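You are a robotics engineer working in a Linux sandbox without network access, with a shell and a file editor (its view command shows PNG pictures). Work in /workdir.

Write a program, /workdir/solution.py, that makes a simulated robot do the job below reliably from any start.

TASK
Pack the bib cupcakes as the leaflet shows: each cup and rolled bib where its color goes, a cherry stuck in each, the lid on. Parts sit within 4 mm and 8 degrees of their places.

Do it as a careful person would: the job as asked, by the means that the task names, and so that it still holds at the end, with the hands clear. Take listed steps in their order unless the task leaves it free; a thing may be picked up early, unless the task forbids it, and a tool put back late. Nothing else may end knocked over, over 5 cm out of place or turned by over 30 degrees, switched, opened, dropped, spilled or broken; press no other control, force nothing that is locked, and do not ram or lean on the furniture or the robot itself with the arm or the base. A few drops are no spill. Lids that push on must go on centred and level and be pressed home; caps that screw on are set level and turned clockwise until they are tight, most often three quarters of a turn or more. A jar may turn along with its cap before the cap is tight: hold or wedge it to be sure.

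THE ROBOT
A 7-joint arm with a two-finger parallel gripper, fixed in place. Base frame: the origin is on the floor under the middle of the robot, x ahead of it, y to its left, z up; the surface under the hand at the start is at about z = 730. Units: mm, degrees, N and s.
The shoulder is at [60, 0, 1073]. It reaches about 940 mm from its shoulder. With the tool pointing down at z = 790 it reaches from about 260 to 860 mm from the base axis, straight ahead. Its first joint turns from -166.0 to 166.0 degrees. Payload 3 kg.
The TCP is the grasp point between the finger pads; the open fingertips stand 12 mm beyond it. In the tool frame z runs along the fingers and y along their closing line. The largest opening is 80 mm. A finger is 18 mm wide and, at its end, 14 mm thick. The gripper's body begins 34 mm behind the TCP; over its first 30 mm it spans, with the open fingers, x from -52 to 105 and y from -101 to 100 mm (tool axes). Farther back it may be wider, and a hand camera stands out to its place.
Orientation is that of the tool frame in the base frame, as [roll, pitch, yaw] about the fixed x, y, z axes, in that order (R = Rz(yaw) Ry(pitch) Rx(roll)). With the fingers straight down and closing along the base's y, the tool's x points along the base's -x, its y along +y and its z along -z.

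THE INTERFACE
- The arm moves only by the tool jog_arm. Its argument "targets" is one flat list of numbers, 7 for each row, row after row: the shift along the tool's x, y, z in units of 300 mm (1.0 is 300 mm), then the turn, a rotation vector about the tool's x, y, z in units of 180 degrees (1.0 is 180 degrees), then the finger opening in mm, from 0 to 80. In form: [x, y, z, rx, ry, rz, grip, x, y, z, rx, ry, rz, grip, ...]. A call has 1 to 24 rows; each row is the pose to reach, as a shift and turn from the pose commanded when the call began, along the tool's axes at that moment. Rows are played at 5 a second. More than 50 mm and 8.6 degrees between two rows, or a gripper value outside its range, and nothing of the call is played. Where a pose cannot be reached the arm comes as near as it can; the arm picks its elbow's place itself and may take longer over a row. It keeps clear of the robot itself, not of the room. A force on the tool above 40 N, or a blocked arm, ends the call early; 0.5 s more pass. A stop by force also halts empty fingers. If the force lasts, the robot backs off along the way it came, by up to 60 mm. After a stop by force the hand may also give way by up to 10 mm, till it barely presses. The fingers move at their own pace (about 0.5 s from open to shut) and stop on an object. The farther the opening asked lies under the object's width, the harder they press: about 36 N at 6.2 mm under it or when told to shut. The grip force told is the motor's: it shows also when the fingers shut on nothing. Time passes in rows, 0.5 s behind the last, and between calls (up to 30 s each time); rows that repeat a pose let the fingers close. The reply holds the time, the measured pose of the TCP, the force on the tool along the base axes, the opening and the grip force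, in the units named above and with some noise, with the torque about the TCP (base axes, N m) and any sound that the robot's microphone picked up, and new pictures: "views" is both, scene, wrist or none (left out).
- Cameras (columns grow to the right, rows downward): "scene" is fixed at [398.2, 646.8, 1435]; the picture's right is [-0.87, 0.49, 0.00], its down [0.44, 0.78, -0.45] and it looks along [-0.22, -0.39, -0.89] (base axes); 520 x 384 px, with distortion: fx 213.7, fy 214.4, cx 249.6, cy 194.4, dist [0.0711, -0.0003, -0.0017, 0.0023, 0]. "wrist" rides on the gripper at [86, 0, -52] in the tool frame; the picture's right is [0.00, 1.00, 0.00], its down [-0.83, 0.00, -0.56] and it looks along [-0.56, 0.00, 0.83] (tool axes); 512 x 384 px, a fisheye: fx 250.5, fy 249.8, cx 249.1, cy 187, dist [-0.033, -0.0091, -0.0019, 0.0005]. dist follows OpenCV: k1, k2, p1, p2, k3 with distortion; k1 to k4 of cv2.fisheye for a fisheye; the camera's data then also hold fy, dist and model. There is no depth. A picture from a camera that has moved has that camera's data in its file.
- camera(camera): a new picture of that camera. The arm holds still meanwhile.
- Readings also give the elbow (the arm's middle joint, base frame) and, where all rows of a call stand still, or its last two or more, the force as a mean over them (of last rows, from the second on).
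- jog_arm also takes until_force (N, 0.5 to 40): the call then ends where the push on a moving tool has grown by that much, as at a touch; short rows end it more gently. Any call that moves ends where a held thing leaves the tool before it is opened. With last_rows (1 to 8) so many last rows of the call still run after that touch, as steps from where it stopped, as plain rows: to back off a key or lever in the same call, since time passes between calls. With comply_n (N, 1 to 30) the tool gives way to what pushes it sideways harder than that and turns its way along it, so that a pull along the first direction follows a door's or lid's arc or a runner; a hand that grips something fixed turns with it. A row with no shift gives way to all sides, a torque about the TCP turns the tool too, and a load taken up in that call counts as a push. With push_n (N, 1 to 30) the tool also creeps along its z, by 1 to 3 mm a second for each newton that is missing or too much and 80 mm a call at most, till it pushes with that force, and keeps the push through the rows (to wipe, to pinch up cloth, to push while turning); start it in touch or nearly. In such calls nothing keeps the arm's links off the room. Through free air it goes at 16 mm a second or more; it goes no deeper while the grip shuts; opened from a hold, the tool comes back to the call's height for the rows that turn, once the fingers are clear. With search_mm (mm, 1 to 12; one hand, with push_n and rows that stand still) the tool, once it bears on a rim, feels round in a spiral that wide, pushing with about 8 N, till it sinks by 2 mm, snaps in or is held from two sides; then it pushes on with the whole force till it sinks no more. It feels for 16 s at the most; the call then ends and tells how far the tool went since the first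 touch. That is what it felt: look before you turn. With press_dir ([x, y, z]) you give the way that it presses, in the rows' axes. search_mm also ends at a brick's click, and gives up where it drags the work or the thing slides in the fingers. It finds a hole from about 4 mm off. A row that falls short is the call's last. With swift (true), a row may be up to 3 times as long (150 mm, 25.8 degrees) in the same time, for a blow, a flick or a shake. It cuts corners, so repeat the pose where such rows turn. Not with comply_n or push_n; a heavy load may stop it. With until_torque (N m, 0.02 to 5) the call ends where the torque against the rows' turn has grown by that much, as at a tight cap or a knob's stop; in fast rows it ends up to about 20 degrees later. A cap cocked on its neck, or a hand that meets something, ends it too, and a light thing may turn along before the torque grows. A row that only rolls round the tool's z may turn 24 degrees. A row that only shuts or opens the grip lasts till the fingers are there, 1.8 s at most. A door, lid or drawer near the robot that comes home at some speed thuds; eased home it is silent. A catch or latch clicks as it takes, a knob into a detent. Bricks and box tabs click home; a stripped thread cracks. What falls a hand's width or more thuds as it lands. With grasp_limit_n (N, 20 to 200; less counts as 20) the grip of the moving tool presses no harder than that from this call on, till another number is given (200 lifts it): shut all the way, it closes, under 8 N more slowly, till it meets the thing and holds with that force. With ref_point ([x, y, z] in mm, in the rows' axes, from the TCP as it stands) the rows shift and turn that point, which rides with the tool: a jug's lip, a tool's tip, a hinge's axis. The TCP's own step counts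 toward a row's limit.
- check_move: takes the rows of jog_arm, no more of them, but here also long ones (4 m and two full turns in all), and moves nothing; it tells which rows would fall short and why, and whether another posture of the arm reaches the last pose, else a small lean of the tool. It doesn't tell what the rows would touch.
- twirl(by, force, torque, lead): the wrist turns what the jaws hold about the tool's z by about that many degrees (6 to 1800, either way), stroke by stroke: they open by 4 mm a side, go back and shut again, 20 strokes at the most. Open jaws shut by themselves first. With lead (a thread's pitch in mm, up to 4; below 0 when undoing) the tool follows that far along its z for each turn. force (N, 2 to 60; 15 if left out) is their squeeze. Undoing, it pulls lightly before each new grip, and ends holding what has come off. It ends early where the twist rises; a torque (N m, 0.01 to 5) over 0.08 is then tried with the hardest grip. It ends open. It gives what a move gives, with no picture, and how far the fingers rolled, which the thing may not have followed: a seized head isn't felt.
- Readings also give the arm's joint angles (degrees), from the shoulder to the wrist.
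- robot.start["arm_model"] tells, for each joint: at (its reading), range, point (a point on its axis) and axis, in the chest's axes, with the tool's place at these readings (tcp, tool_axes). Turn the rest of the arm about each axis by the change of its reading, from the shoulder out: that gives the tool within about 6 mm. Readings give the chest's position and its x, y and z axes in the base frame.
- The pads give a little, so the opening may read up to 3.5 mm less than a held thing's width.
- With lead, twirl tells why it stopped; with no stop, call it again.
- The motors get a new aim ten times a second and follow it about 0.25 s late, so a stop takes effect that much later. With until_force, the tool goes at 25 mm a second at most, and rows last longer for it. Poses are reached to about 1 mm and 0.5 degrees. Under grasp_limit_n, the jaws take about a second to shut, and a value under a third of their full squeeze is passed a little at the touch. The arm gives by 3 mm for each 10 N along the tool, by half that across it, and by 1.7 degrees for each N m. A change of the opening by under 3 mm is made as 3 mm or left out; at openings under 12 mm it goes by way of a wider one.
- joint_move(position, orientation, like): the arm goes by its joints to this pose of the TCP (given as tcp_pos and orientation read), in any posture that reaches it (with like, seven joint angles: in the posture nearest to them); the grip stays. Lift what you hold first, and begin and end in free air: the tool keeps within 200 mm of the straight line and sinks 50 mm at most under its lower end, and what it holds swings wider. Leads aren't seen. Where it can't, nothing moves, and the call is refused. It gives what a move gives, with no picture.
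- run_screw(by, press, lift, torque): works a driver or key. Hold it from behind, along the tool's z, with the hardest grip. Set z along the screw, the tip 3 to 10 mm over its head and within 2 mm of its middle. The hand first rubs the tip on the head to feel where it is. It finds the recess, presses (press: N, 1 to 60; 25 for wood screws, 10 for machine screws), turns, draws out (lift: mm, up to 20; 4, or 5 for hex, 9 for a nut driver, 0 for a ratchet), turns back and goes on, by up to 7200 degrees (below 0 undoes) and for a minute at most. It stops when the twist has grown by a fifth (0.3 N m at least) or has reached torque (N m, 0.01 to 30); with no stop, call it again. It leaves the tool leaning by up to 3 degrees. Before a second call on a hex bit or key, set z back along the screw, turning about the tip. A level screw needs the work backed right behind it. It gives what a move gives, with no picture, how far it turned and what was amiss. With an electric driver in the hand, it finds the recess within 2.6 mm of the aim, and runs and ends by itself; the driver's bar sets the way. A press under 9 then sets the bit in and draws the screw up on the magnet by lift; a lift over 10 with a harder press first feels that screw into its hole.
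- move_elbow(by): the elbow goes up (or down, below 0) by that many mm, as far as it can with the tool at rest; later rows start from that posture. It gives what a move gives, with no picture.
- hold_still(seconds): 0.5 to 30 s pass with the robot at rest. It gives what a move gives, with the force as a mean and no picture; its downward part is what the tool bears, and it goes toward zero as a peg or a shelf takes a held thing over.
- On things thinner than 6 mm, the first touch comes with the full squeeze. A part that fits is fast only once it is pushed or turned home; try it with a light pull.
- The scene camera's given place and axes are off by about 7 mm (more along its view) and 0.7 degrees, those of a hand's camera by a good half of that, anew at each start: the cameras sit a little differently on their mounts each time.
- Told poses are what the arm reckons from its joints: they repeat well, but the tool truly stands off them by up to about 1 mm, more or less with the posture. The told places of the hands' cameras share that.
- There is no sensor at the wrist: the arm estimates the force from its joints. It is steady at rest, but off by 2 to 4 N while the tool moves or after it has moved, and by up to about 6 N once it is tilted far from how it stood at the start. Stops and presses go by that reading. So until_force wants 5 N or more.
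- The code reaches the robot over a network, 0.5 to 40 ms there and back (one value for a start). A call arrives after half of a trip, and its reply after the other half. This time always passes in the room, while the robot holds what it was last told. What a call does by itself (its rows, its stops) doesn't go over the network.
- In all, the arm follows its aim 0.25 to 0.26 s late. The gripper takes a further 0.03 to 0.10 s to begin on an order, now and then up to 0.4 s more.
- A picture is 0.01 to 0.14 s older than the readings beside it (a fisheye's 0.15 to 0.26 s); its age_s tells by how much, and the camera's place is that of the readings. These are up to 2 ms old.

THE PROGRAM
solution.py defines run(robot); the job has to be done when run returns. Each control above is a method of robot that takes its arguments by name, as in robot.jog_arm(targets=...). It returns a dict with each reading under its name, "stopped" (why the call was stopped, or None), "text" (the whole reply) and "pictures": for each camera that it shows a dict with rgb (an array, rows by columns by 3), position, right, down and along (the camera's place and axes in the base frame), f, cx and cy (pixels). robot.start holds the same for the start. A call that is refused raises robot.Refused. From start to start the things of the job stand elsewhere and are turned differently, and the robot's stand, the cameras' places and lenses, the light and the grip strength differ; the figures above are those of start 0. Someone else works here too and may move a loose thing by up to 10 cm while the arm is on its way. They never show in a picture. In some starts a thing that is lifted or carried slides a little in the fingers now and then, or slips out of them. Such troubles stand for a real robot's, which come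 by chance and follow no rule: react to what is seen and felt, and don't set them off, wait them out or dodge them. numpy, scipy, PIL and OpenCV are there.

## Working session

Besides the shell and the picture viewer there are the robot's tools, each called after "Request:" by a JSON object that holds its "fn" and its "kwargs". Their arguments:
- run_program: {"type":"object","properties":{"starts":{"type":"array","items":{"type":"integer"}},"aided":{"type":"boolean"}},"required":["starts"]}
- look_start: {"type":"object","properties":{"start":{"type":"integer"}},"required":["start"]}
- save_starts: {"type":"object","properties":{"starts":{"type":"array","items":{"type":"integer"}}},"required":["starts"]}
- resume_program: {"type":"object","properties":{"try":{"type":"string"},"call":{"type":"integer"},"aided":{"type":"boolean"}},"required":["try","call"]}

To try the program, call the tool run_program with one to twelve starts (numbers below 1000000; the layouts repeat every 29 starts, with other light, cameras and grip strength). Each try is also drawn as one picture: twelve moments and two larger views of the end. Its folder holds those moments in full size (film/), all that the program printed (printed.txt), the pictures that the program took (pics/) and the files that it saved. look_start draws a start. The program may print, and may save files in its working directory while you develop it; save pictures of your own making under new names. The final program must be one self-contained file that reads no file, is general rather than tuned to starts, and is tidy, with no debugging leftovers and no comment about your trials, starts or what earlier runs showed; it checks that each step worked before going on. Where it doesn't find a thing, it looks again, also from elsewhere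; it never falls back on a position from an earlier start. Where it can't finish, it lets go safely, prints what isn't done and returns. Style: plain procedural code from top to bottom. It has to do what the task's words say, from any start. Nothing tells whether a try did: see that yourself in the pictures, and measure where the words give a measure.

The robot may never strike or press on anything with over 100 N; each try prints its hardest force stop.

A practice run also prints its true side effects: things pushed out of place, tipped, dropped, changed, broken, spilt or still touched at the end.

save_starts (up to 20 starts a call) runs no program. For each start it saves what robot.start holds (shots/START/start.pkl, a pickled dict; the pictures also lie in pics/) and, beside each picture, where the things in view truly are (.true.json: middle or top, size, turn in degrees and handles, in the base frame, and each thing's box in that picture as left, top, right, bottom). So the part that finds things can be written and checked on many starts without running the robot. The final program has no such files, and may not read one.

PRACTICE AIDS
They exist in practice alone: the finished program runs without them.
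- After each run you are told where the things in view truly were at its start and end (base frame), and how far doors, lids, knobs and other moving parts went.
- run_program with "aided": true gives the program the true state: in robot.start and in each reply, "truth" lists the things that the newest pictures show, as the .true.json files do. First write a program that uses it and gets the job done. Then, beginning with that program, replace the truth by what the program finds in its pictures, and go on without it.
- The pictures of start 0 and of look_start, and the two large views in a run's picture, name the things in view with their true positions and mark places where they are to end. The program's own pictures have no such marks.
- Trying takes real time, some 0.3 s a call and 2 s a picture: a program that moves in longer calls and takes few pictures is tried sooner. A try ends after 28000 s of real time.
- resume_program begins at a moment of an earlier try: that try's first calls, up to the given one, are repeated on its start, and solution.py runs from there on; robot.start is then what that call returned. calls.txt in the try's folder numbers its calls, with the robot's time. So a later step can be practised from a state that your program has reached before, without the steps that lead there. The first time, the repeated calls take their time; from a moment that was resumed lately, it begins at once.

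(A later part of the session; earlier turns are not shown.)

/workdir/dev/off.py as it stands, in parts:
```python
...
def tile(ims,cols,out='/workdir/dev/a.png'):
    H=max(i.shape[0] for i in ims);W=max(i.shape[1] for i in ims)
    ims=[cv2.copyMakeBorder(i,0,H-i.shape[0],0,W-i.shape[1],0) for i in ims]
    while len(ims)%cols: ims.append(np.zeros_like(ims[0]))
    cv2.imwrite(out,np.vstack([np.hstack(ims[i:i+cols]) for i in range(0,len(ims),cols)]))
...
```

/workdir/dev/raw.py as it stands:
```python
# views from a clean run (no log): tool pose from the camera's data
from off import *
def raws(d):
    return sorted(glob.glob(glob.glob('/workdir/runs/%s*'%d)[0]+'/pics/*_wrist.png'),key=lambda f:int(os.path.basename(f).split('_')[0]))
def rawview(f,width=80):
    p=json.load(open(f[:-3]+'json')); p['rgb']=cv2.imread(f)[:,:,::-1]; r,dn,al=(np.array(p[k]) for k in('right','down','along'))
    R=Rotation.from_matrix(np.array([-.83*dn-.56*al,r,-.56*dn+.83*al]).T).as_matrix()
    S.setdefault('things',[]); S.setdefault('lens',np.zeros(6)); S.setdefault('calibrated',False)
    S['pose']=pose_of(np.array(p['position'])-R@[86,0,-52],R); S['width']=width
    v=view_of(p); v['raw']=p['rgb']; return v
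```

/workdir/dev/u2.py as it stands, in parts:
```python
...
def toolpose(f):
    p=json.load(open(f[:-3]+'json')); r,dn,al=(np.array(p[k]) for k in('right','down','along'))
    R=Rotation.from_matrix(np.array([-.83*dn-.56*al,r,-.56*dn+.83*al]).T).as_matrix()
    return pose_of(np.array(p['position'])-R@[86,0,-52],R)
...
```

Request:
{"fn": "run_program", "kwargs": {"starts": [304,305,306,307,308,309,310,311,312,313,314,315]}}

```text
start 304: the program ran to its end; ended at 796 s after 396 calls; force stops 0; side effects: none; picture: runs/046_start304/film.png
truly, at the start (base frame, mm): cupcake box middle [364.0, 362.0, 748.0], turned -19.0 degrees; card insert middle [121.0, 555.0, 759.0], turned -50.0 degrees; clear lid middle [268.0, 679.0, 783.0], turned -50.0 degrees; baking cup middle [465.0, 165.0, 754.0], turned -44.0 degrees; rolled bib middle [628.0, 231.0, 763.0], turned -137.0 degrees; felt cherry pick middle [653.0, 360.0, 757.0], turned -45.0 degrees; baking cup middle [584.0, 49.0, 754.0], turned -44.0 degrees; rolled bib middle [531.0, 232.0, 763.0], turned 26.0 degrees; felt cherry pick middle [725.0, 247.0, 741.0], turned -77.0 degrees; baking cup middle [590.0, 174.0, 754.0], turned -44.0 degrees; rolled bib middle [525.0, 107.0, 763.0], turned 96.0 degrees; felt cherry pick middle [721.0, 164.0, 741.0], turned 101.0 degrees; baking cup middle [579.0, 300.0, 754.0], turned -58.0 degrees; rolled bib middle [645.0, 102.0, 763.0], turned 175.0 degrees; felt cherry pick middle [667.0, 295.0, 741.0], turned -171.0 degrees; bib tray middle [619.0, 203.0, 739.0], turned -44.0 degrees
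truly, at the end (base frame, mm): cupcake box middle [364.0, 362.0, 748.0], turned -19.0 degrees; card insert middle [365.0, 361.0, 758.0], turned -19.0 degrees; clear lid middle [365.0, 362.0, 800.0], turned -19.0 degrees; baking cup middle [339.0, 413.0, 753.0], turned 162.0 degrees; rolled bib middle [338.0, 413.0, 765.0], turned -141.0 degrees; felt cherry pick middle [313.0, 336.0, 791.0], turned -48.0 degrees; baking cup middle [415.0, 386.0, 753.0], turned 169.0 degrees; rolled bib middle [415.0, 385.0, 765.0], turned 24.0 degrees; felt cherry pick middle [391.0, 310.0, 791.0], turned 173.0 degrees; baking cup middle [314.0, 337.0, 753.0], turned 11.0 degrees; rolled bib middle [313.0, 336.0, 765.0], turned 92.0 degrees; felt cherry pick middle [339.0, 414.0, 791.0], turned -94.0 degrees; baking cup middle [392.0, 310.0, 753.0], turned -36.0 degrees; rolled bib middle [392.0, 309.0, 765.0], turned 168.0 degrees; felt cherry pick middle [408.0, 394.0, 795.0], turned -146.0 degrees; bib cupcake leaflet middle [603.0, 646.0, 863.0], turned -46.0 degrees
Trouble: no way to carry the cherry.
The box is packed.

start 305: the program ran to its end; ended at 679 s after 328 calls; force stops 0; side effects: none; picture: runs/046_start305/film.png
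truly, at the start (base frame, mm): cupcake box middle [403.0, 481.0, 748.0], turned 102.0 degrees; card insert middle [132.0, 603.0, 759.0], turned -39.0 degrees; clear lid middle [254.0, 752.0, 783.0], turned -39.0 degrees; baking cup middle [469.0, 157.0, 754.0], turned -45.0 degrees; rolled bib middle [643.0, 224.0, 763.0], turned -146.0 degrees; felt cherry pick middle [666.0, 282.0, 741.0], turned -6.0 degrees; baking cup middle [586.0, 39.0, 754.0], turned -45.0 degrees; rolled bib middle [513.0, 209.0, 763.0], turned 130.0 degrees; felt cherry pick middle [700.0, 308.0, 757.0], turned -45.0 degrees; baking cup middle [594.0, 164.0, 754.0], turned -45.0 degrees; rolled bib middle [543.0, 103.0, 763.0], turned 163.0 degrees; felt cherry pick middle [697.0, 160.0, 741.0], turned 23.0 degrees; baking cup middle [613.0, 311.0, 754.0], turned -62.0 degrees; rolled bib middle [653.0, 105.0, 763.0], turned 165.0 degrees; felt cherry pick middle [781.0, 226.0, 757.0], turned -45.0 degrees; bib tray middle [623.0, 193.0, 739.0], turned -45.0 degrees
truly, at the end (base frame, mm): cupcake box middle [403.0, 481.0, 748.0], turned 103.0 degrees; card insert middle [404.0, 481.0, 758.0], turned -77.0 degrees; clear lid middle [403.0, 481.0, 800.0], turned -78.0 degrees; baking cup middle [373.0, 432.0, 753.0], turned -45.0 degrees; rolled bib middle [372.0, 432.0, 765.0], turned -151.0 degrees; felt cherry pick middle [371.0, 432.0, 791.0], turned -153.0 degrees; baking cup middle [355.0, 511.0, 753.0], turned -107.0 degrees; rolled bib middle [354.0, 511.0, 765.0], turned 127.0 degrees; felt cherry pick middle [433.0, 529.0, 791.0], turned -48.0 degrees; baking cup middle [453.0, 450.0, 753.0], turned -45.0 degrees; rolled bib middle [453.0, 449.0, 765.0], turned 159.0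 degrees; felt cherry pick middle [354.0, 512.0, 791.0], turned -1.0 degrees; baking cup middle [434.0, 529.0, 753.0], turned -7.0 degrees; rolled bib middle [434.0, 529.0, 765.0], turned 161.0 degrees; felt cherry pick middle [452.0, 449.0, 791.0], turned -48.0 degrees; bib cupcake leaflet middle [649.0, 620.0, 863.0], turned -44.0 degrees
Trouble: the brown cup is not where it was.
The box is packed.

start 306: the program ran to its end; ended at 727 s after 347 calls; force stops 0; side effects: none; picture: runs/046_start306/film.png
truly, at the start (base frame, mm): cupcake box middle [374.0, 527.0, 748.0], turned 163.0 degrees; card insert middle [107.0, 708.0, 759.0], turned -52.0 degrees; clear lid middle [259.0, 828.0, 783.0], turned -52.0 degrees; baking cup middle [503.0, 262.0, 754.0], turned -44.0 degrees; rolled bib middle [693.0, 326.0, 763.0], turned 129.0 degrees; felt cherry pick middle [687.0, 460.0, 757.0], turned -44.0 degrees; baking cup middle [623.0, 148.0, 754.0], turned -44.0 degrees; rolled bib middle [568.0, 330.0, 763.0], turned 26.0 degrees; felt cherry pick middle [755.0, 297.0, 741.0], turned 76.0 degrees; baking cup middle [628.0, 273.0, 754.0], turned -44.0 degrees; rolled bib middle [563.0, 205.0, 763.0], turned 96.0 degrees; felt cherry pick middle [780.0, 331.0, 741.0], turned -88.0 degrees; baking cup middle [663.0, 404.0, 754.0], turned 125.0 degrees; rolled bib middle [688.0, 216.0, 763.0], turned 166.0 degrees; felt cherry pick middle [740.0, 243.0, 741.0], turned -153.0 degrees; bib tray middle [656.0, 303.0, 739.0], turned -44.0 degrees
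truly, at the end (base frame, mm): cupcake box middle [375.0, 528.0, 748.0], turned 163.0 degrees; card insert middle [375.0, 528.0, 758.0], turned -17.0 degrees; clear lid middle [375.0, 528.0, 800.0], turned -107.0 degrees; baking cup middle [347.0, 579.0, 753.0], turned 57.0 degrees; rolled bib middle [401.0, 478.0, 765.0], turned 130.0 degrees; felt cherry pick middle [425.0, 553.0, 791.0], turned -45.0 degrees; baking cup middle [425.0, 555.0, 753.0], turned -106.0 degrees; rolled bib middle [323.0, 501.0, 765.0], turned 27.0 degrees; felt cherry pick middle [400.0, 477.0, 791.0], turned -167.0 degrees; baking cup middle [324.0, 501.0, 753.0], turned -16.0 degrees; rolled bib middle [425.0, 554.0, 765.0], turned 92.0 degrees; felt cherry pick middle [323.0, 502.0, 791.0], turned -142.0 degrees; baking cup middle [402.0, 478.0, 753.0], turned 139.0 degrees; rolled bib middle [347.0, 579.0, 765.0], turned 165.0 degrees; felt cherry pick middle [347.0, 579.0, 791.0], turned -93.0 degrees; lid tray middle [185.0, 769.0, 736.0], turned -52.0 degrees
The box is packed.

start 307: the program ran to its end; ended at 745 s after 353 calls; force stops 0; side effects: none; picture: runs/046_start307/film.png
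truly, at the start (base frame, mm): cupcake box middle [417.0, 574.0, 748.0], turned 99.0 degrees; card insert middle [135.0, 633.0, 757.0], turned 145.0 degrees; clear lid middle [286.0, 805.0, 783.0], turned -45.0 degrees; baking cup middle [461.0, 309.0, 754.0], turned -45.0 degrees; rolled bib middle [653.0, 383.0, 763.0], turned -45.0 degrees; felt cherry pick middle [650.0, 502.0, 757.0], turned -45.0 degrees; baking cup middle [579.0, 192.0, 754.0], turned -45.0 degrees; rolled bib middle [528.0, 376.0, 763.0], turned 25.0 degrees; felt cherry pick middle [703.0, 429.0, 741.0], turned -61.0 degrees; baking cup middle [586.0, 317.0, 754.0], turned -45.0 degrees; rolled bib middle [517.0, 239.0, 763.0], turned 12.0 degrees; felt cherry pick middle [716.0, 310.0, 741.0], turned -95.0 degrees; baking cup middle [606.0, 461.0, 754.0], turned -132.0 degrees; rolled bib middle [645.0, 258.0, 763.0], turned 165.0 degrees; felt cherry pick middle [744.0, 350.0, 741.0], turned -99.0 degrees; bib tray middle [615.0, 346.0, 739.0], turned -45.0 degrees
truly, at the end (base frame, mm): cupcake box middle [417.0, 574.0, 748.0], turned 99.0 degrees; card insert middle [417.0, 575.0, 758.0], turned 99.0 degrees; clear lid middle [417.0, 574.0, 800.0], turned -81.0 degrees; baking cup middle [451.0, 620.0, 753.0], turned -6.0 degrees; rolled bib middle [384.0, 529.0, 765.0], turned -48.0 degrees; felt cherry pick middle [463.0, 540.0, 791.0], turned -51.0 degrees; baking cup middle [463.0, 541.0, 753.0], turned 12.0 degrees; rolled bib middle [370.0, 608.0, 765.0], turned 21.0 degrees; felt cherry pick middle [371.0, 608.0, 791.0], turned 99.0 degrees; baking cup middle [371.0, 608.0, 753.0], turned -51.0 degrees; rolled bib middle [463.0, 541.0, 765.0], turned 7.0 degrees; baking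 cup middle [385.0, 529.0, 753.0], turned -136.0 degrees; rolled bib middle [451.0, 621.0, 765.0], turned 158.0 degrees; felt cherry pick middle [383.0, 529.0, 791.0], turned -117.0 degrees; bib tray middle [615.0, 346.0, 739.0], turned -45.0 degrees; lid tray middle [220.0, 738.0, 736.0], turned -45.0 degrees
The box is packed.

start 308: the program ran to its end; ended at 675 s after 343 calls; force stops 0; side effects: none; picture: runs/046_start308/film.png
truly, at the start (base frame, mm): cupcake box middle [404.0, 549.0, 748.0], turned 71.0 degrees; card insert middle [78.0, 724.0, 757.0], turned -126.0 degrees; clear lid middle [292.0, 793.0, 783.0], turned -46.0 degrees; baking cup middle [472.0, 306.0, 754.0], turned -45.0 degrees; rolled bib middle [698.0, 384.0, 763.0], turned 3.0 degrees; felt cherry pick middle [661.0, 499.0, 757.0], turned -45.0 degrees; baking cup middle [589.0, 189.0, 754.0], turned -45.0 degrees; rolled bib middle [538.0, 373.0, 763.0], turned 25.0 degrees; felt cherry pick middle [702.0, 458.0, 757.0], turned -45.0 degrees; baking cup middle [597.0, 314.0, 754.0], turned -45.0 degrees; rolled bib middle [530.0, 247.0, 763.0], turned 95.0 degrees; felt cherry pick middle [743.0, 418.0, 757.0], turned -45.0 degrees; baking cup middle [605.0, 439.0, 754.0], turned -45.0 degrees; rolled bib middle [687.0, 255.0, 763.0], turned 47.0 degrees; felt cherry pick middle [731.0, 296.0, 741.0], turned 159.0 degrees; bib tray middle [626.0, 343.0, 739.0], turned -45.0 degrees
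truly, at the end (base frame, mm): cupcake box middle [405.0, 549.0, 748.0], turned 72.0 degrees; card insert middle [405.0, 549.0, 758.0], turned -108.0 degrees; clear lid middle [405.0, 549.0, 800.0], turned -18.0 degrees; baking cup middle [456.0, 575.0, 753.0], turned -33.0 degrees; rolled bib middle [353.0, 523.0, 765.0], turned -2.0 degrees; felt cherry pick middle [456.0, 574.0, 791.0], turned -46.0 degrees; baking cup middle [430.0, 498.0, 753.0], turned 54.0 degrees; rolled bib middle [379.0, 600.0, 765.0], turned 23.0 degrees; felt cherry pick middle [430.0, 497.0, 791.0], turned -47.0 degrees; baking cup middle [379.0, 601.0, 753.0], turned -63.0 degrees; rolled bib middle [430.0, 497.0, 765.0], turned 90.0 degrees; felt cherry pick middle [353.0, 523.0, 791.0], turned -47.0 degrees; baking cup middle [353.0, 524.0, 753.0], turned -63.0 degrees; rolled bib middle [455.0, 575.0, 765.0], turned 46.0 degrees; felt cherry pick middle [379.0, 599.0, 791.0], turned 103.0 degrees; lid tray middle [224.0, 727.0, 736.0], turned -46.0 degrees
Trouble: the brown cup is not where it was.
The box is packed.

start 309: the program ran to its end; ended at 638 s after 327 calls; force stops 0; side effects: none; picture: runs/046_start309/film.png
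truly, at the start (base frame, mm): cupcake box middle [712.0, 94.0, 748.0], turned -169.0 degrees; card insert middle [568.0, 388.0, 759.0], turned -91.0 degrees; clear lid middle [761.0, 384.0, 783.0], turned -91.0 degrees; baking cup middle [525.0, -95.0, 754.0], turned -129.0 degrees; rolled bib middle [730.0, -196.0, 763.0], turned -90.0 degrees; felt cherry pick middle [813.0, -110.0, 757.0], turned -90.0 degrees; baking cup middle [542.0, -278.0, 754.0], turned -90.0 degrees; rolled bib middle [719.0, -290.0, 763.0], turned -55.0 degrees; baking cup middle [643.0, -157.0, 754.0], turned -73.0 degrees; rolled bib middle [516.0, -209.0, 763.0], turned -178.0 degrees; felt cherry pick middle [573.0, -215.0, 741.0], turned 49.0 degrees; baking cup middle [730.0, -113.0, 754.0], turned -90.0 degrees; rolled bib middle [636.0, -279.0, 763.0], turned 120.0 degrees; felt cherry pick middle [812.0, -284.0, 757.0], turned -90.0 degrees
truly, at the end (base frame, mm): cupcake box middle [713.0, 93.0, 748.0], turned -168.0 degrees; card insert middle [713.0, 93.0, 758.0], turned -168.0 degrees; clear lid middle [713.0, 93.0, 800.0], turned -78.0 degrees; baking cup middle [665.0, 125.0, 753.0], turned -164.0 degrees; rolled bib middle [760.0, 62.0, 765.0], turned -93.0 degrees; baking cup middle [744.0, 142.0, 753.0], turned 0.0 degrees; rolled bib middle [680.0, 46.0, 765.0], turned -46.0 degrees; felt cherry pick middle [663.0, 126.0, 791.0], turned -93.0 degrees; baking cup middle [681.0, 45.0, 753.0], turned -104.0 degrees; rolled bib middle [744.0, 142.0, 765.0], turned -180.0 degrees; felt cherry pick middle [680.0, 45.0, 791.0], turned 146.0 degrees; baking cup middle [761.0, 62.0, 753.0], turned -92.0 degrees; rolled bib middle [664.0, 126.0, 765.0], turned 116.0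 degrees; felt cherry pick middle [760.0, 61.0, 791.0], turned -92.0 degrees; bib tray middle [677.0, -196.0, 739.0], turned -90.0 degrees; lid tray middle [667.0, 386.0, 736.0], turned -91.0 degrees
Trouble: the hand met something on its way to the brown cup.
The box is packed.

start 310: the program ran to its end; ended at 660 s after 328 calls; force stops 0; side effects: none; picture: runs/046_start310/film.png
truly, at the start (base frame, mm): cupcake box middle [407.0, 495.0, 748.0], turned -34.0 degrees; card insert middle [140.0, 605.0, 759.0], turned -51.0 degrees; clear lid middle [290.0, 726.0, 783.0], turned -51.0 degrees; baking cup middle [446.0, 255.0, 754.0], turned -50.0 degrees; rolled bib middle [716.0, 250.0, 763.0], turned 137.0 degrees; felt cherry pick middle [599.0, 421.0, 744.0], turned 26.0 degrees; baking cup middle [554.0, 129.0, 754.0], turned -50.0 degrees; rolled bib middle [496.0, 328.0, 763.0], turned -108.0 degrees; felt cherry pick middle [672.0, 362.0, 741.0], turned 30.0 degrees; baking cup middle [535.0, 265.0, 754.0], turned -140.0 degrees; rolled bib middle [500.0, 192.0, 763.0], turned 90.0 degrees; felt cherry pick middle [726.0, 345.0, 757.0], turned -50.0 degrees; baking cup middle [612.0, 331.0, 754.0], turned -77.0 degrees; rolled bib middle [639.0, 225.0, 763.0], turned -89.0 degrees; felt cherry pick middle [763.0, 301.0, 757.0], turned -50.0 degrees; bib tray middle [603.0, 280.0, 739.0], turned -50.0 degrees
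truly, at the end (base frame, mm): cupcake box middle [407.0, 495.0, 748.0], turned -34.0 degrees; card insert middle [406.0, 495.0, 758.0], turned -34.0 degrees; clear lid middle [407.0, 495.0, 800.0], turned -34.0 degrees; baking cup middle [394.0, 551.0, 753.0], turned 37.0 degrees; rolled bib middle [392.0, 551.0, 765.0], turned 137.0 degrees; felt cherry pick middle [393.0, 551.0, 791.0], turned -79.0 degrees; baking cup middle [463.0, 507.0, 753.0], turned -91.0 degrees; rolled bib middle [463.0, 506.0, 765.0], turned -98.0 degrees; felt cherry pick middle [464.0, 505.0, 791.0], turned -168.0 degrees; baking cup middle [350.0, 483.0, 753.0], turned -160.0 degrees; rolled bib middle [350.0, 484.0, 765.0], turned 85.0 degrees; felt cherry pick middle [350.0, 484.0, 791.0], turned -55.0 degrees; baking cup middle [417.0, 439.0, 753.0], turned -83.0 degrees; rolled bib middle [417.0, 438.0, 765.0], turned -93.0 degrees; felt cherry pick middle [417.0, 437.0, 791.0], turned -55.0 degrees; lid tray middle [217.0, 667.0, 736.0], turned -51.0 degrees
Trouble: the white cup is not where it was.
The box is packed.

start 311: the program ran to its end; ended at 870 s after 413 calls; force stops 0; side effects: none; picture: runs/046_start311/film.png
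truly, at the start (base frame, mm): cupcake box middle [368.0, 540.0, 748.0], turned 114.0 degrees; card insert middle [19.0, 727.0, 757.0], turned 48.0 degrees; clear lid middle [209.0, 805.0, 783.0], turned -38.0 degrees; baking cup middle [401.0, 306.0, 754.0], turned -45.0 degrees; rolled bib middle [593.0, 380.0, 763.0], turned -45.0 degrees; felt cherry pick middle [561.0, 492.0, 741.0], turned -106.0 degrees; baking cup middle [518.0, 189.0, 754.0], turned -45.0 degrees; rolled bib middle [467.0, 373.0, 763.0], turned 25.0 degrees; felt cherry pick middle [654.0, 289.0, 741.0], turned 107.0 degrees; baking cup middle [526.0, 314.0, 754.0], turned -45.0 degrees; rolled bib middle [460.0, 247.0, 763.0], turned 95.0 degrees; felt cherry pick middle [655.0, 439.0, 741.0], turned -49.0 degrees; baking cup middle [534.0, 439.0, 754.0], turned -45.0 degrees; rolled bib middle [578.0, 234.0, 763.0], turned -16.0 degrees; felt cherry pick middle [652.0, 363.0, 741.0], turned -138.0 degrees; bib tray middle [555.0, 343.0, 739.0], turned -45.0 degrees
truly, at the end (base frame, mm): cupcake box middle [368.0, 540.0, 748.0], turned 114.0 degrees; card insert middle [368.0, 540.0, 758.0], turned 114.0 degrees; clear lid middle [368.0, 540.0, 800.0], turned -66.0 degrees; baking cup middle [347.0, 487.0, 753.0], turned -51.0 degrees; rolled bib middle [346.0, 487.0, 765.0], turned -48.0 degrees; felt cherry pick middle [345.0, 487.0, 791.0], turned -156.0 degrees; baking cup middle [315.0, 561.0, 753.0], turned -50.0 degrees; rolled bib middle [314.0, 561.0, 765.0], turned 32.0 degrees; felt cherry pick middle [314.0, 560.0, 791.0], turned -16.0 degrees; baking cup middle [420.0, 519.0, 753.0], turned 24.0 degrees; rolled bib middle [421.0, 518.0, 765.0], turned 87.0 degrees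; felt cherry pick middle [388.0, 594.0, 791.0], turned -127.0 degrees; baking cup middle [389.0, 594.0, 753.0], turned 9.0 degrees; rolled bib middle [389.0, 594.0, 765.0], turned -7.0 degrees; felt cherry pick middle [422.0, 518.0, 791.0], turned -141.0 degrees; bib tray middle [555.0, 343.0, 739.0], turned -45.0 degrees
Trouble: the grip on the yellow bib failed.
The box is packed.

start 312: the program ran to its end; ended at 650 s after 326 calls; force stops 0; side effects: none; picture: runs/046_start312/film.png
truly, at the start (base frame, mm): cupcake box middle [357.0, 578.0, 748.0], turned 115.0 degrees; card insert middle [100.0, 693.0, 759.0], turned -45.0 degrees; clear lid middle [238.0, 829.0, 783.0], turned -45.0 degrees; baking cup middle [436.0, 342.0, 754.0], turned -45.0 degrees; rolled bib middle [628.0, 416.0, 763.0], turned -45.0 degrees; felt cherry pick middle [625.0, 535.0, 757.0], turned -45.0 degrees; baking cup middle [560.0, 205.0, 754.0], turned 107.0 degrees; rolled bib middle [503.0, 408.0, 763.0], turned 25.0 degrees; felt cherry pick middle [666.0, 494.0, 757.0], turned -45.0 degrees; baking cup middle [561.0, 349.0, 754.0], turned -45.0 degrees; rolled bib middle [495.0, 283.0, 763.0], turned 95.0 degrees; felt cherry pick middle [707.0, 453.0, 757.0], turned -45.0 degrees; baking cup middle [574.0, 499.0, 754.0], turned 59.0 degrees; rolled bib middle [654.0, 337.0, 763.0], turned 114.0 degrees; felt cherry pick middle [686.0, 389.0, 741.0], turned 38.0 degrees; lid tray middle [171.0, 763.0, 736.0], turned -45.0 degrees
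truly, at the end (base frame, mm): cupcake box middle [356.0, 578.0, 748.0], turned 115.0 degrees; card insert middle [356.0, 578.0, 758.0], turned -65.0 degrees; clear lid middle [355.0, 579.0, 800.0], turned -65.0 degrees; baking cup middle [374.0, 632.0, 753.0], turned 11.0 degrees; rolled bib middle [337.0, 524.0, 765.0], turned -50.0 degrees; felt cherry pick middle [410.0, 557.0, 791.0], turned -48.0 degrees; baking cup middle [409.0, 558.0, 753.0], turned -111.0 degrees; rolled bib middle [301.0, 596.0, 765.0], turned 20.0 degrees; felt cherry pick middle [337.0, 524.0, 791.0], turned -47.0 degrees; baking cup middle [302.0, 597.0, 753.0], turned -36.0 degrees; rolled bib middle [410.0, 558.0, 765.0], turned 106.0 degrees; felt cherry pick middle [375.0, 631.0, 791.0], turned -48.0 degrees; baking cup middle [337.0, 523.0, 753.0], turned 53.0 degrees; rolled bib middle [375.0, 632.0, 765.0], turned 106.0 degrees; felt cherry pick middle [302.0, 596.0, 791.0], turned -139.0 degrees; bib tray middle [591.0, 378.0, 739.0], turned -45.0 degrees
Trouble: the brown cup is not where it was.
The box is packed.

start 313: the program ran to its end; ended at 695 s after 348 calls; force stops 0; side effects: none; picture: runs/046_start313/film.png
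truly, at the start (base frame, mm): cupcake box middle [488.0, 506.0, 748.0], turned -150.0 degrees; card insert middle [233.0, 582.0, 757.0], turned 49.0 degrees; clear lid middle [323.0, 751.0, 783.0], turned -45.0 degrees; baking cup middle [542.0, 235.0, 754.0], turned -45.0 degrees; rolled bib middle [734.0, 310.0, 763.0], turned -45.0 degrees; felt cherry pick middle [731.0, 429.0, 757.0], turned -45.0 degrees; baking cup middle [660.0, 118.0, 754.0], turned -45.0 degrees; rolled bib middle [609.0, 302.0, 763.0], turned 25.0 degrees; felt cherry pick middle [806.0, 275.0, 741.0], turned 175.0 degrees; baking cup middle [668.0, 243.0, 754.0], turned -45.0 degrees; rolled bib middle [619.0, 182.0, 763.0], turned -20.0 degrees; felt cherry pick middle [813.0, 347.0, 757.0], turned -45.0 degrees; baking cup middle [675.0, 368.0, 754.0], turned -45.0 degrees; rolled bib middle [723.0, 170.0, 763.0], turned -24.0 degrees; felt cherry pick middle [771.0, 227.0, 741.0], turned -158.0 degrees; lid tray middle [257.0, 684.0, 736.0], turned -45.0 degrees
truly, at the end (base frame, mm): cupcake box middle [488.0, 506.0, 748.0], turned -150.0 degrees; card insert middle [488.0, 506.0, 758.0], turned 30.0 degrees; clear lid middle [488.0, 506.0, 800.0], turned -60.0 degrees; baking cup middle [432.0, 521.0, 753.0], turned -88.0 degrees; rolled bib middle [543.0, 491.0, 765.0], turned -46.0 degrees; felt cherry pick middle [502.0, 561.0, 791.0], turned -46.0 degrees; baking cup middle [504.0, 562.0, 753.0], turned -77.0 degrees; rolled bib middle [472.0, 450.0, 765.0], turned 23.0 degrees; felt cherry pick middle [472.0, 450.0, 791.0], turned -168.0 degrees; baking cup middle [473.0, 450.0, 753.0], turned -30.0 degrees; rolled bib middle [502.0, 562.0, 765.0], turned -20.0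 degrees; felt cherry pick middle [430.0, 521.0, 791.0], turned -17.0 degrees; baking cup middle [544.0, 490.0, 753.0], turned -46.0 degrees; rolled bib middle [431.0, 521.0, 765.0], turned -22.0 degrees; felt cherry pick middle [543.0, 492.0, 791.0], turned -166.0 degrees; lid tray middle [257.0, 684.0, 736.0], turned -45.0 degrees
The box is packed.

start 314: the program ran to its end; ended at 635 s after 318 calls; force stops 0; side effects: none; picture: runs/046_start314/film.png
truly, at the start (base frame, mm): cupcake box middle [370.0, 614.0, 748.0], turned -173.0 degrees; card insert middle [74.0, 725.0, 759.0], turned -49.0 degrees; clear lid middle [220.0, 851.0, 783.0], turned -49.0 degrees; baking cup middle [389.0, 373.0, 754.0], turned 26.0 degrees; rolled bib middle [593.0, 451.0, 763.0], turned -45.0 degrees; felt cherry pick middle [590.0, 570.0, 757.0], turned -45.0 degrees; baking cup middle [518.0, 260.0, 754.0], turned -45.0 degrees; rolled bib middle [467.0, 443.0, 763.0], turned 25.0 degrees; felt cherry pick middle [647.0, 396.0, 741.0], turned 50.0 degrees; baking cup middle [526.0, 385.0, 754.0], turned -45.0 degrees; rolled bib middle [460.0, 318.0, 763.0], turned 95.0 degrees; felt cherry pick middle [672.0, 488.0, 757.0], turned -45.0 degrees; baking cup middle [534.0, 510.0, 754.0], turned -45.0 degrees; rolled bib middle [585.0, 326.0, 763.0], turned 165.0 degrees
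truly, at the end (base frame, mm): cupcake box middle [371.0, 615.0, 748.0], turned -174.0 degrees; card insert middle [370.0, 616.0, 758.0], turned 6.0 degrees; clear lid middle [370.0, 616.0, 800.0], turned -84.0 degrees; baking cup middle [325.0, 653.0, 753.0], turned 153.0 degrees; rolled bib middle [416.0, 581.0, 765.0], turned -50.0 degrees; felt cherry pick middle [326.0, 653.0, 791.0], turned -39.0 degrees; baking cup middle [334.0, 571.0, 753.0], turned -9.0 degrees; rolled bib middle [334.0, 571.0, 765.0], turned 18.0 degrees; felt cherry pick middle [334.0, 572.0, 791.0], turned -157.0 degrees; baking cup middle [405.0, 661.0, 753.0], turned -50.0 degrees; rolled bib middle [404.0, 661.0, 765.0], turned 85.0 degrees; felt cherry pick middle [416.0, 580.0, 791.0], turned -38.0 degrees; baking cup middle [415.0, 581.0, 753.0], turned -25.0 degrees; rolled bib middle [325.0, 654.0, 765.0], turned 172.0 degrees; bib tray middle [555.0, 413.0, 739.0], turned -45.0 degrees; lid tray middle [149.0, 789.0, 736.0], turned -49.0 degrees
The box is packed.

start 315: the program ran to its end; ended at 759 s after 367 calls; force stops 1, the hardest at 51 N; side effects: none; picture: runs/046_start315/film.png
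truly, at the start (base frame, mm): cupcake box middle [484.0, 499.0, 748.0], turned -157.0 degrees; card insert middle [214.0, 606.0, 759.0], turned -48.0 degrees; clear lid middle [357.0, 735.0, 783.0], turned -48.0 degrees; baking cup middle [535.0, 238.0, 754.0], turned -46.0 degrees; rolled bib middle [745.0, 302.0, 763.0], turned 62.0 degrees; baking cup middle [646.0, 93.0, 754.0], turned 161.0 degrees; rolled bib middle [602.0, 304.0, 763.0], turned 24.0 degrees; felt cherry pick middle [767.0, 388.0, 757.0], turned -46.0 degrees; baking cup middle [660.0, 244.0, 754.0], turned -46.0 degrees; rolled bib middle [605.0, 195.0, 763.0], turned 69.0 degrees; felt cherry pick middle [807.0, 346.0, 757.0], turned -46.0 degrees; baking cup middle [666.0, 348.0, 754.0], turned -31.0 degrees; rolled bib middle [706.0, 150.0, 763.0], turned -24.0 degrees; felt cherry pick middle [711.0, 398.0, 741.0], turned 58.0 degrees; lid tray middle [287.0, 672.0, 736.0], turned -48.0 degrees
truly, at the end (base frame, mm): cupcake box middle [485.0, 499.0, 748.0], turned -157.0 degrees; card insert middle [485.0, 499.0, 758.0], turned 23.0 degrees; clear lid middle [485.0, 499.0, 800.0], turned -67.0 degrees; baking cup middle [431.0, 521.0, 753.0], turned -116.0 degrees; rolled bib middle [537.0, 477.0, 765.0], turned 67.0 degrees; felt cherry pick middle [537.0, 477.0, 791.0], turned 90.0 degrees; baking cup middle [506.0, 552.0, 753.0], turned 164.0 degrees; rolled bib middle [462.0, 445.0, 765.0], turned 31.0 degrees; felt cherry pick middle [430.0, 521.0, 791.0], turned -53.0 degrees; baking cup middle [464.0, 446.0, 753.0], turned -40.0 degrees; rolled bib middle [506.0, 553.0, 765.0], turned 58.0 degrees; felt cherry pick middle [507.0, 553.0, 791.0], turned -52.0 degrees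; baking cup middle [538.0, 478.0, 753.0], turned -84.0 degrees; rolled bib middle [430.0, 522.0, 765.0], turned -14.0 degrees; felt cherry pick middle [463.0, 446.0, 791.0], turned -173.0 degrees; lid tray middle [287.0, 672.0, 736.0], turned -48.0 degrees
Trouble: the hand met something on its way to the white cup.
Trouble: the blue bib has slipped out of the hand.
The box is packed.
```

```bash
cd /workdir/dev; python3 - <<'E'
from u2 import *
F=raws('046_start304')
for f in F[-26:]:
    p=toolpose(f); print(os.path.basename(f)[:3],p.round(1))
ims=[]
for f in F[-20:]:
    im=cv2.imread(f); cv2.putText(im,os.path.basename(f)[:3],(3,24),0,.9,(0,255,0),2); ims.append(cv2.resize(im,None,fx=.78,fy=.78,interpolation=cv2.INTER_AREA))
tile(ims,5)
E
tail -75 ../runs/046_start304/calls.txt | tr '\n' ';'
```

```text
348 [605.5 129.9 837.   27.8 -38.6   0.1]
351 [346.9 411.3 844.7 176.5  39.6  -0.1]
358 [338.3 411.7 879.2 176.3   0.4  -0.4]
360 [338.3 411.1 879.   76.3   0.2   0.2]
362 [561.8 183.5 961.7  18.    0.6  -0.1]
365 [618.4 178.9 950.9  88.2   0.5   0.1]
367 [663.8 305.6 813.  189.    0.4   0.1]
370 [665.3 305.2 815.4   5.7   0.2   0.1]
372 [665.9 306.3 810.9  54.    0.3  -0.1]
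385 [607.2 130.6 818.8 -11.8   0.3   0.2]
387 [608.5 130.7 819.8  88.2   0.4   0.4]
389 [605.1 131.4 813.3 120.2   0.1  -0. ]
392 [605.5 131.3 814.2 -63.2  -0.1  -0. ]
394 [639.1 149.7 800.5  28.5 -38.7  -0.1]
401 [606.7 130.9 837.1  28.  -38.4   0.3]
404 [414.7 376.9 844.2  86.6  38.9   0.6]
411 [419.1 381.5 840.4 116.5  52.1   4.2]
418 [414.9 387.7 878.8 116.9   0.4  -0.1]
420 [414.6 388.3 880.   16.9   0.6   0. ]
422 [363.6 360.7 886.4  16.9   0.3   0.4]
425 [268.5 676.5 895.8  40.    0.2  -0.1]
431 [268.8 677.9 921.   40.4   0.9  -0.3]
433 [364.7 360.9 941.2  71.6  -0.2   0.5]
441 [364.8 360.6 885.9  71.6   0.3   0. ]
443 [361.  351.1 900.5  71.6   0.3   0. ]
445 [375.8 359.4 900.2 171.5   0.3  -0.2]
322 655.1 s jog_arm;323 655.5 s camera;324 660.4 s jog_arm;325 660.8 s camera;326 662.2 s jog_arm;327 667.1 s jog_arm;328 668.8 s jog_arm;329 670.3 s jog_arm;330 671.6 s jog_arm;331 674.9 s jog_arm;332 679.8 s jog_arm;333 681.1 s jog_arm;334 682.6 s jog_arm;335 683.5 s jog_arm;336 684.9 s jog_arm;337 685.3 s camera;338 689.1 s jog_arm;339 689.5 s camera;340 692.0 s jog_arm;341 692.4 s camera;342 697.9 s jog_arm;343 699.2 s jog_arm;344 699.6 s camera;345 706.2 s jog_arm;346 706.6 s camera;347 708.0 s jog_arm;348 712.9 s jog_arm;349 714.6 s jog_arm;350 716.1 s jog_arm;351 717.4 s jog_arm;352 717.8 s camera;353 723.4 s jog_arm;354 724.3 s jog_arm;355 724.7 s camera;356 726.1 s jog_arm;357 729.7 s jog_arm;358 730.6 s jog_arm;359 731.7 s jog_arm;360 733.0 s jog_arm;361 735.2 s jog_arm;362 735.6 s camera;363 736.7 s jog_arm;364 740.6 s jog_arm;365 741.9 s jog_arm;366 743.4 s jog_arm;367 744.3 s jog_arm;368 746.9 s jog_arm;369 747.3 s camera;370 751.1 s jog_arm;371 751.5 s camera;372 753.4 s jog_arm;373 753.8 s camera;374 756.8 s jog_arm;375 757.2 s camera;376 758.3 s jog_arm;377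 763.2 s jog_arm;378 764.5 s jog_arm;379 766.0 s jog_arm;380 767.3 s jog_arm;381 767.7 s camera;382 771.4 s jog_arm;383 771.8 s camera;384 772.9 s jog_arm;385 778.1 s jog_arm;386 779.8 s jog_arm;387 781.1 s jog_arm;388 782.6 s jog_arm;389 783.5 s jog_arm;390 785.6 s jog_arm;391 786.0 s camera;392 787.5 s jog_arm;393 787.9 s camera;394 791.7 s jog_arm;395 792.1 s camera;396 796.4 s jog_arm;
```

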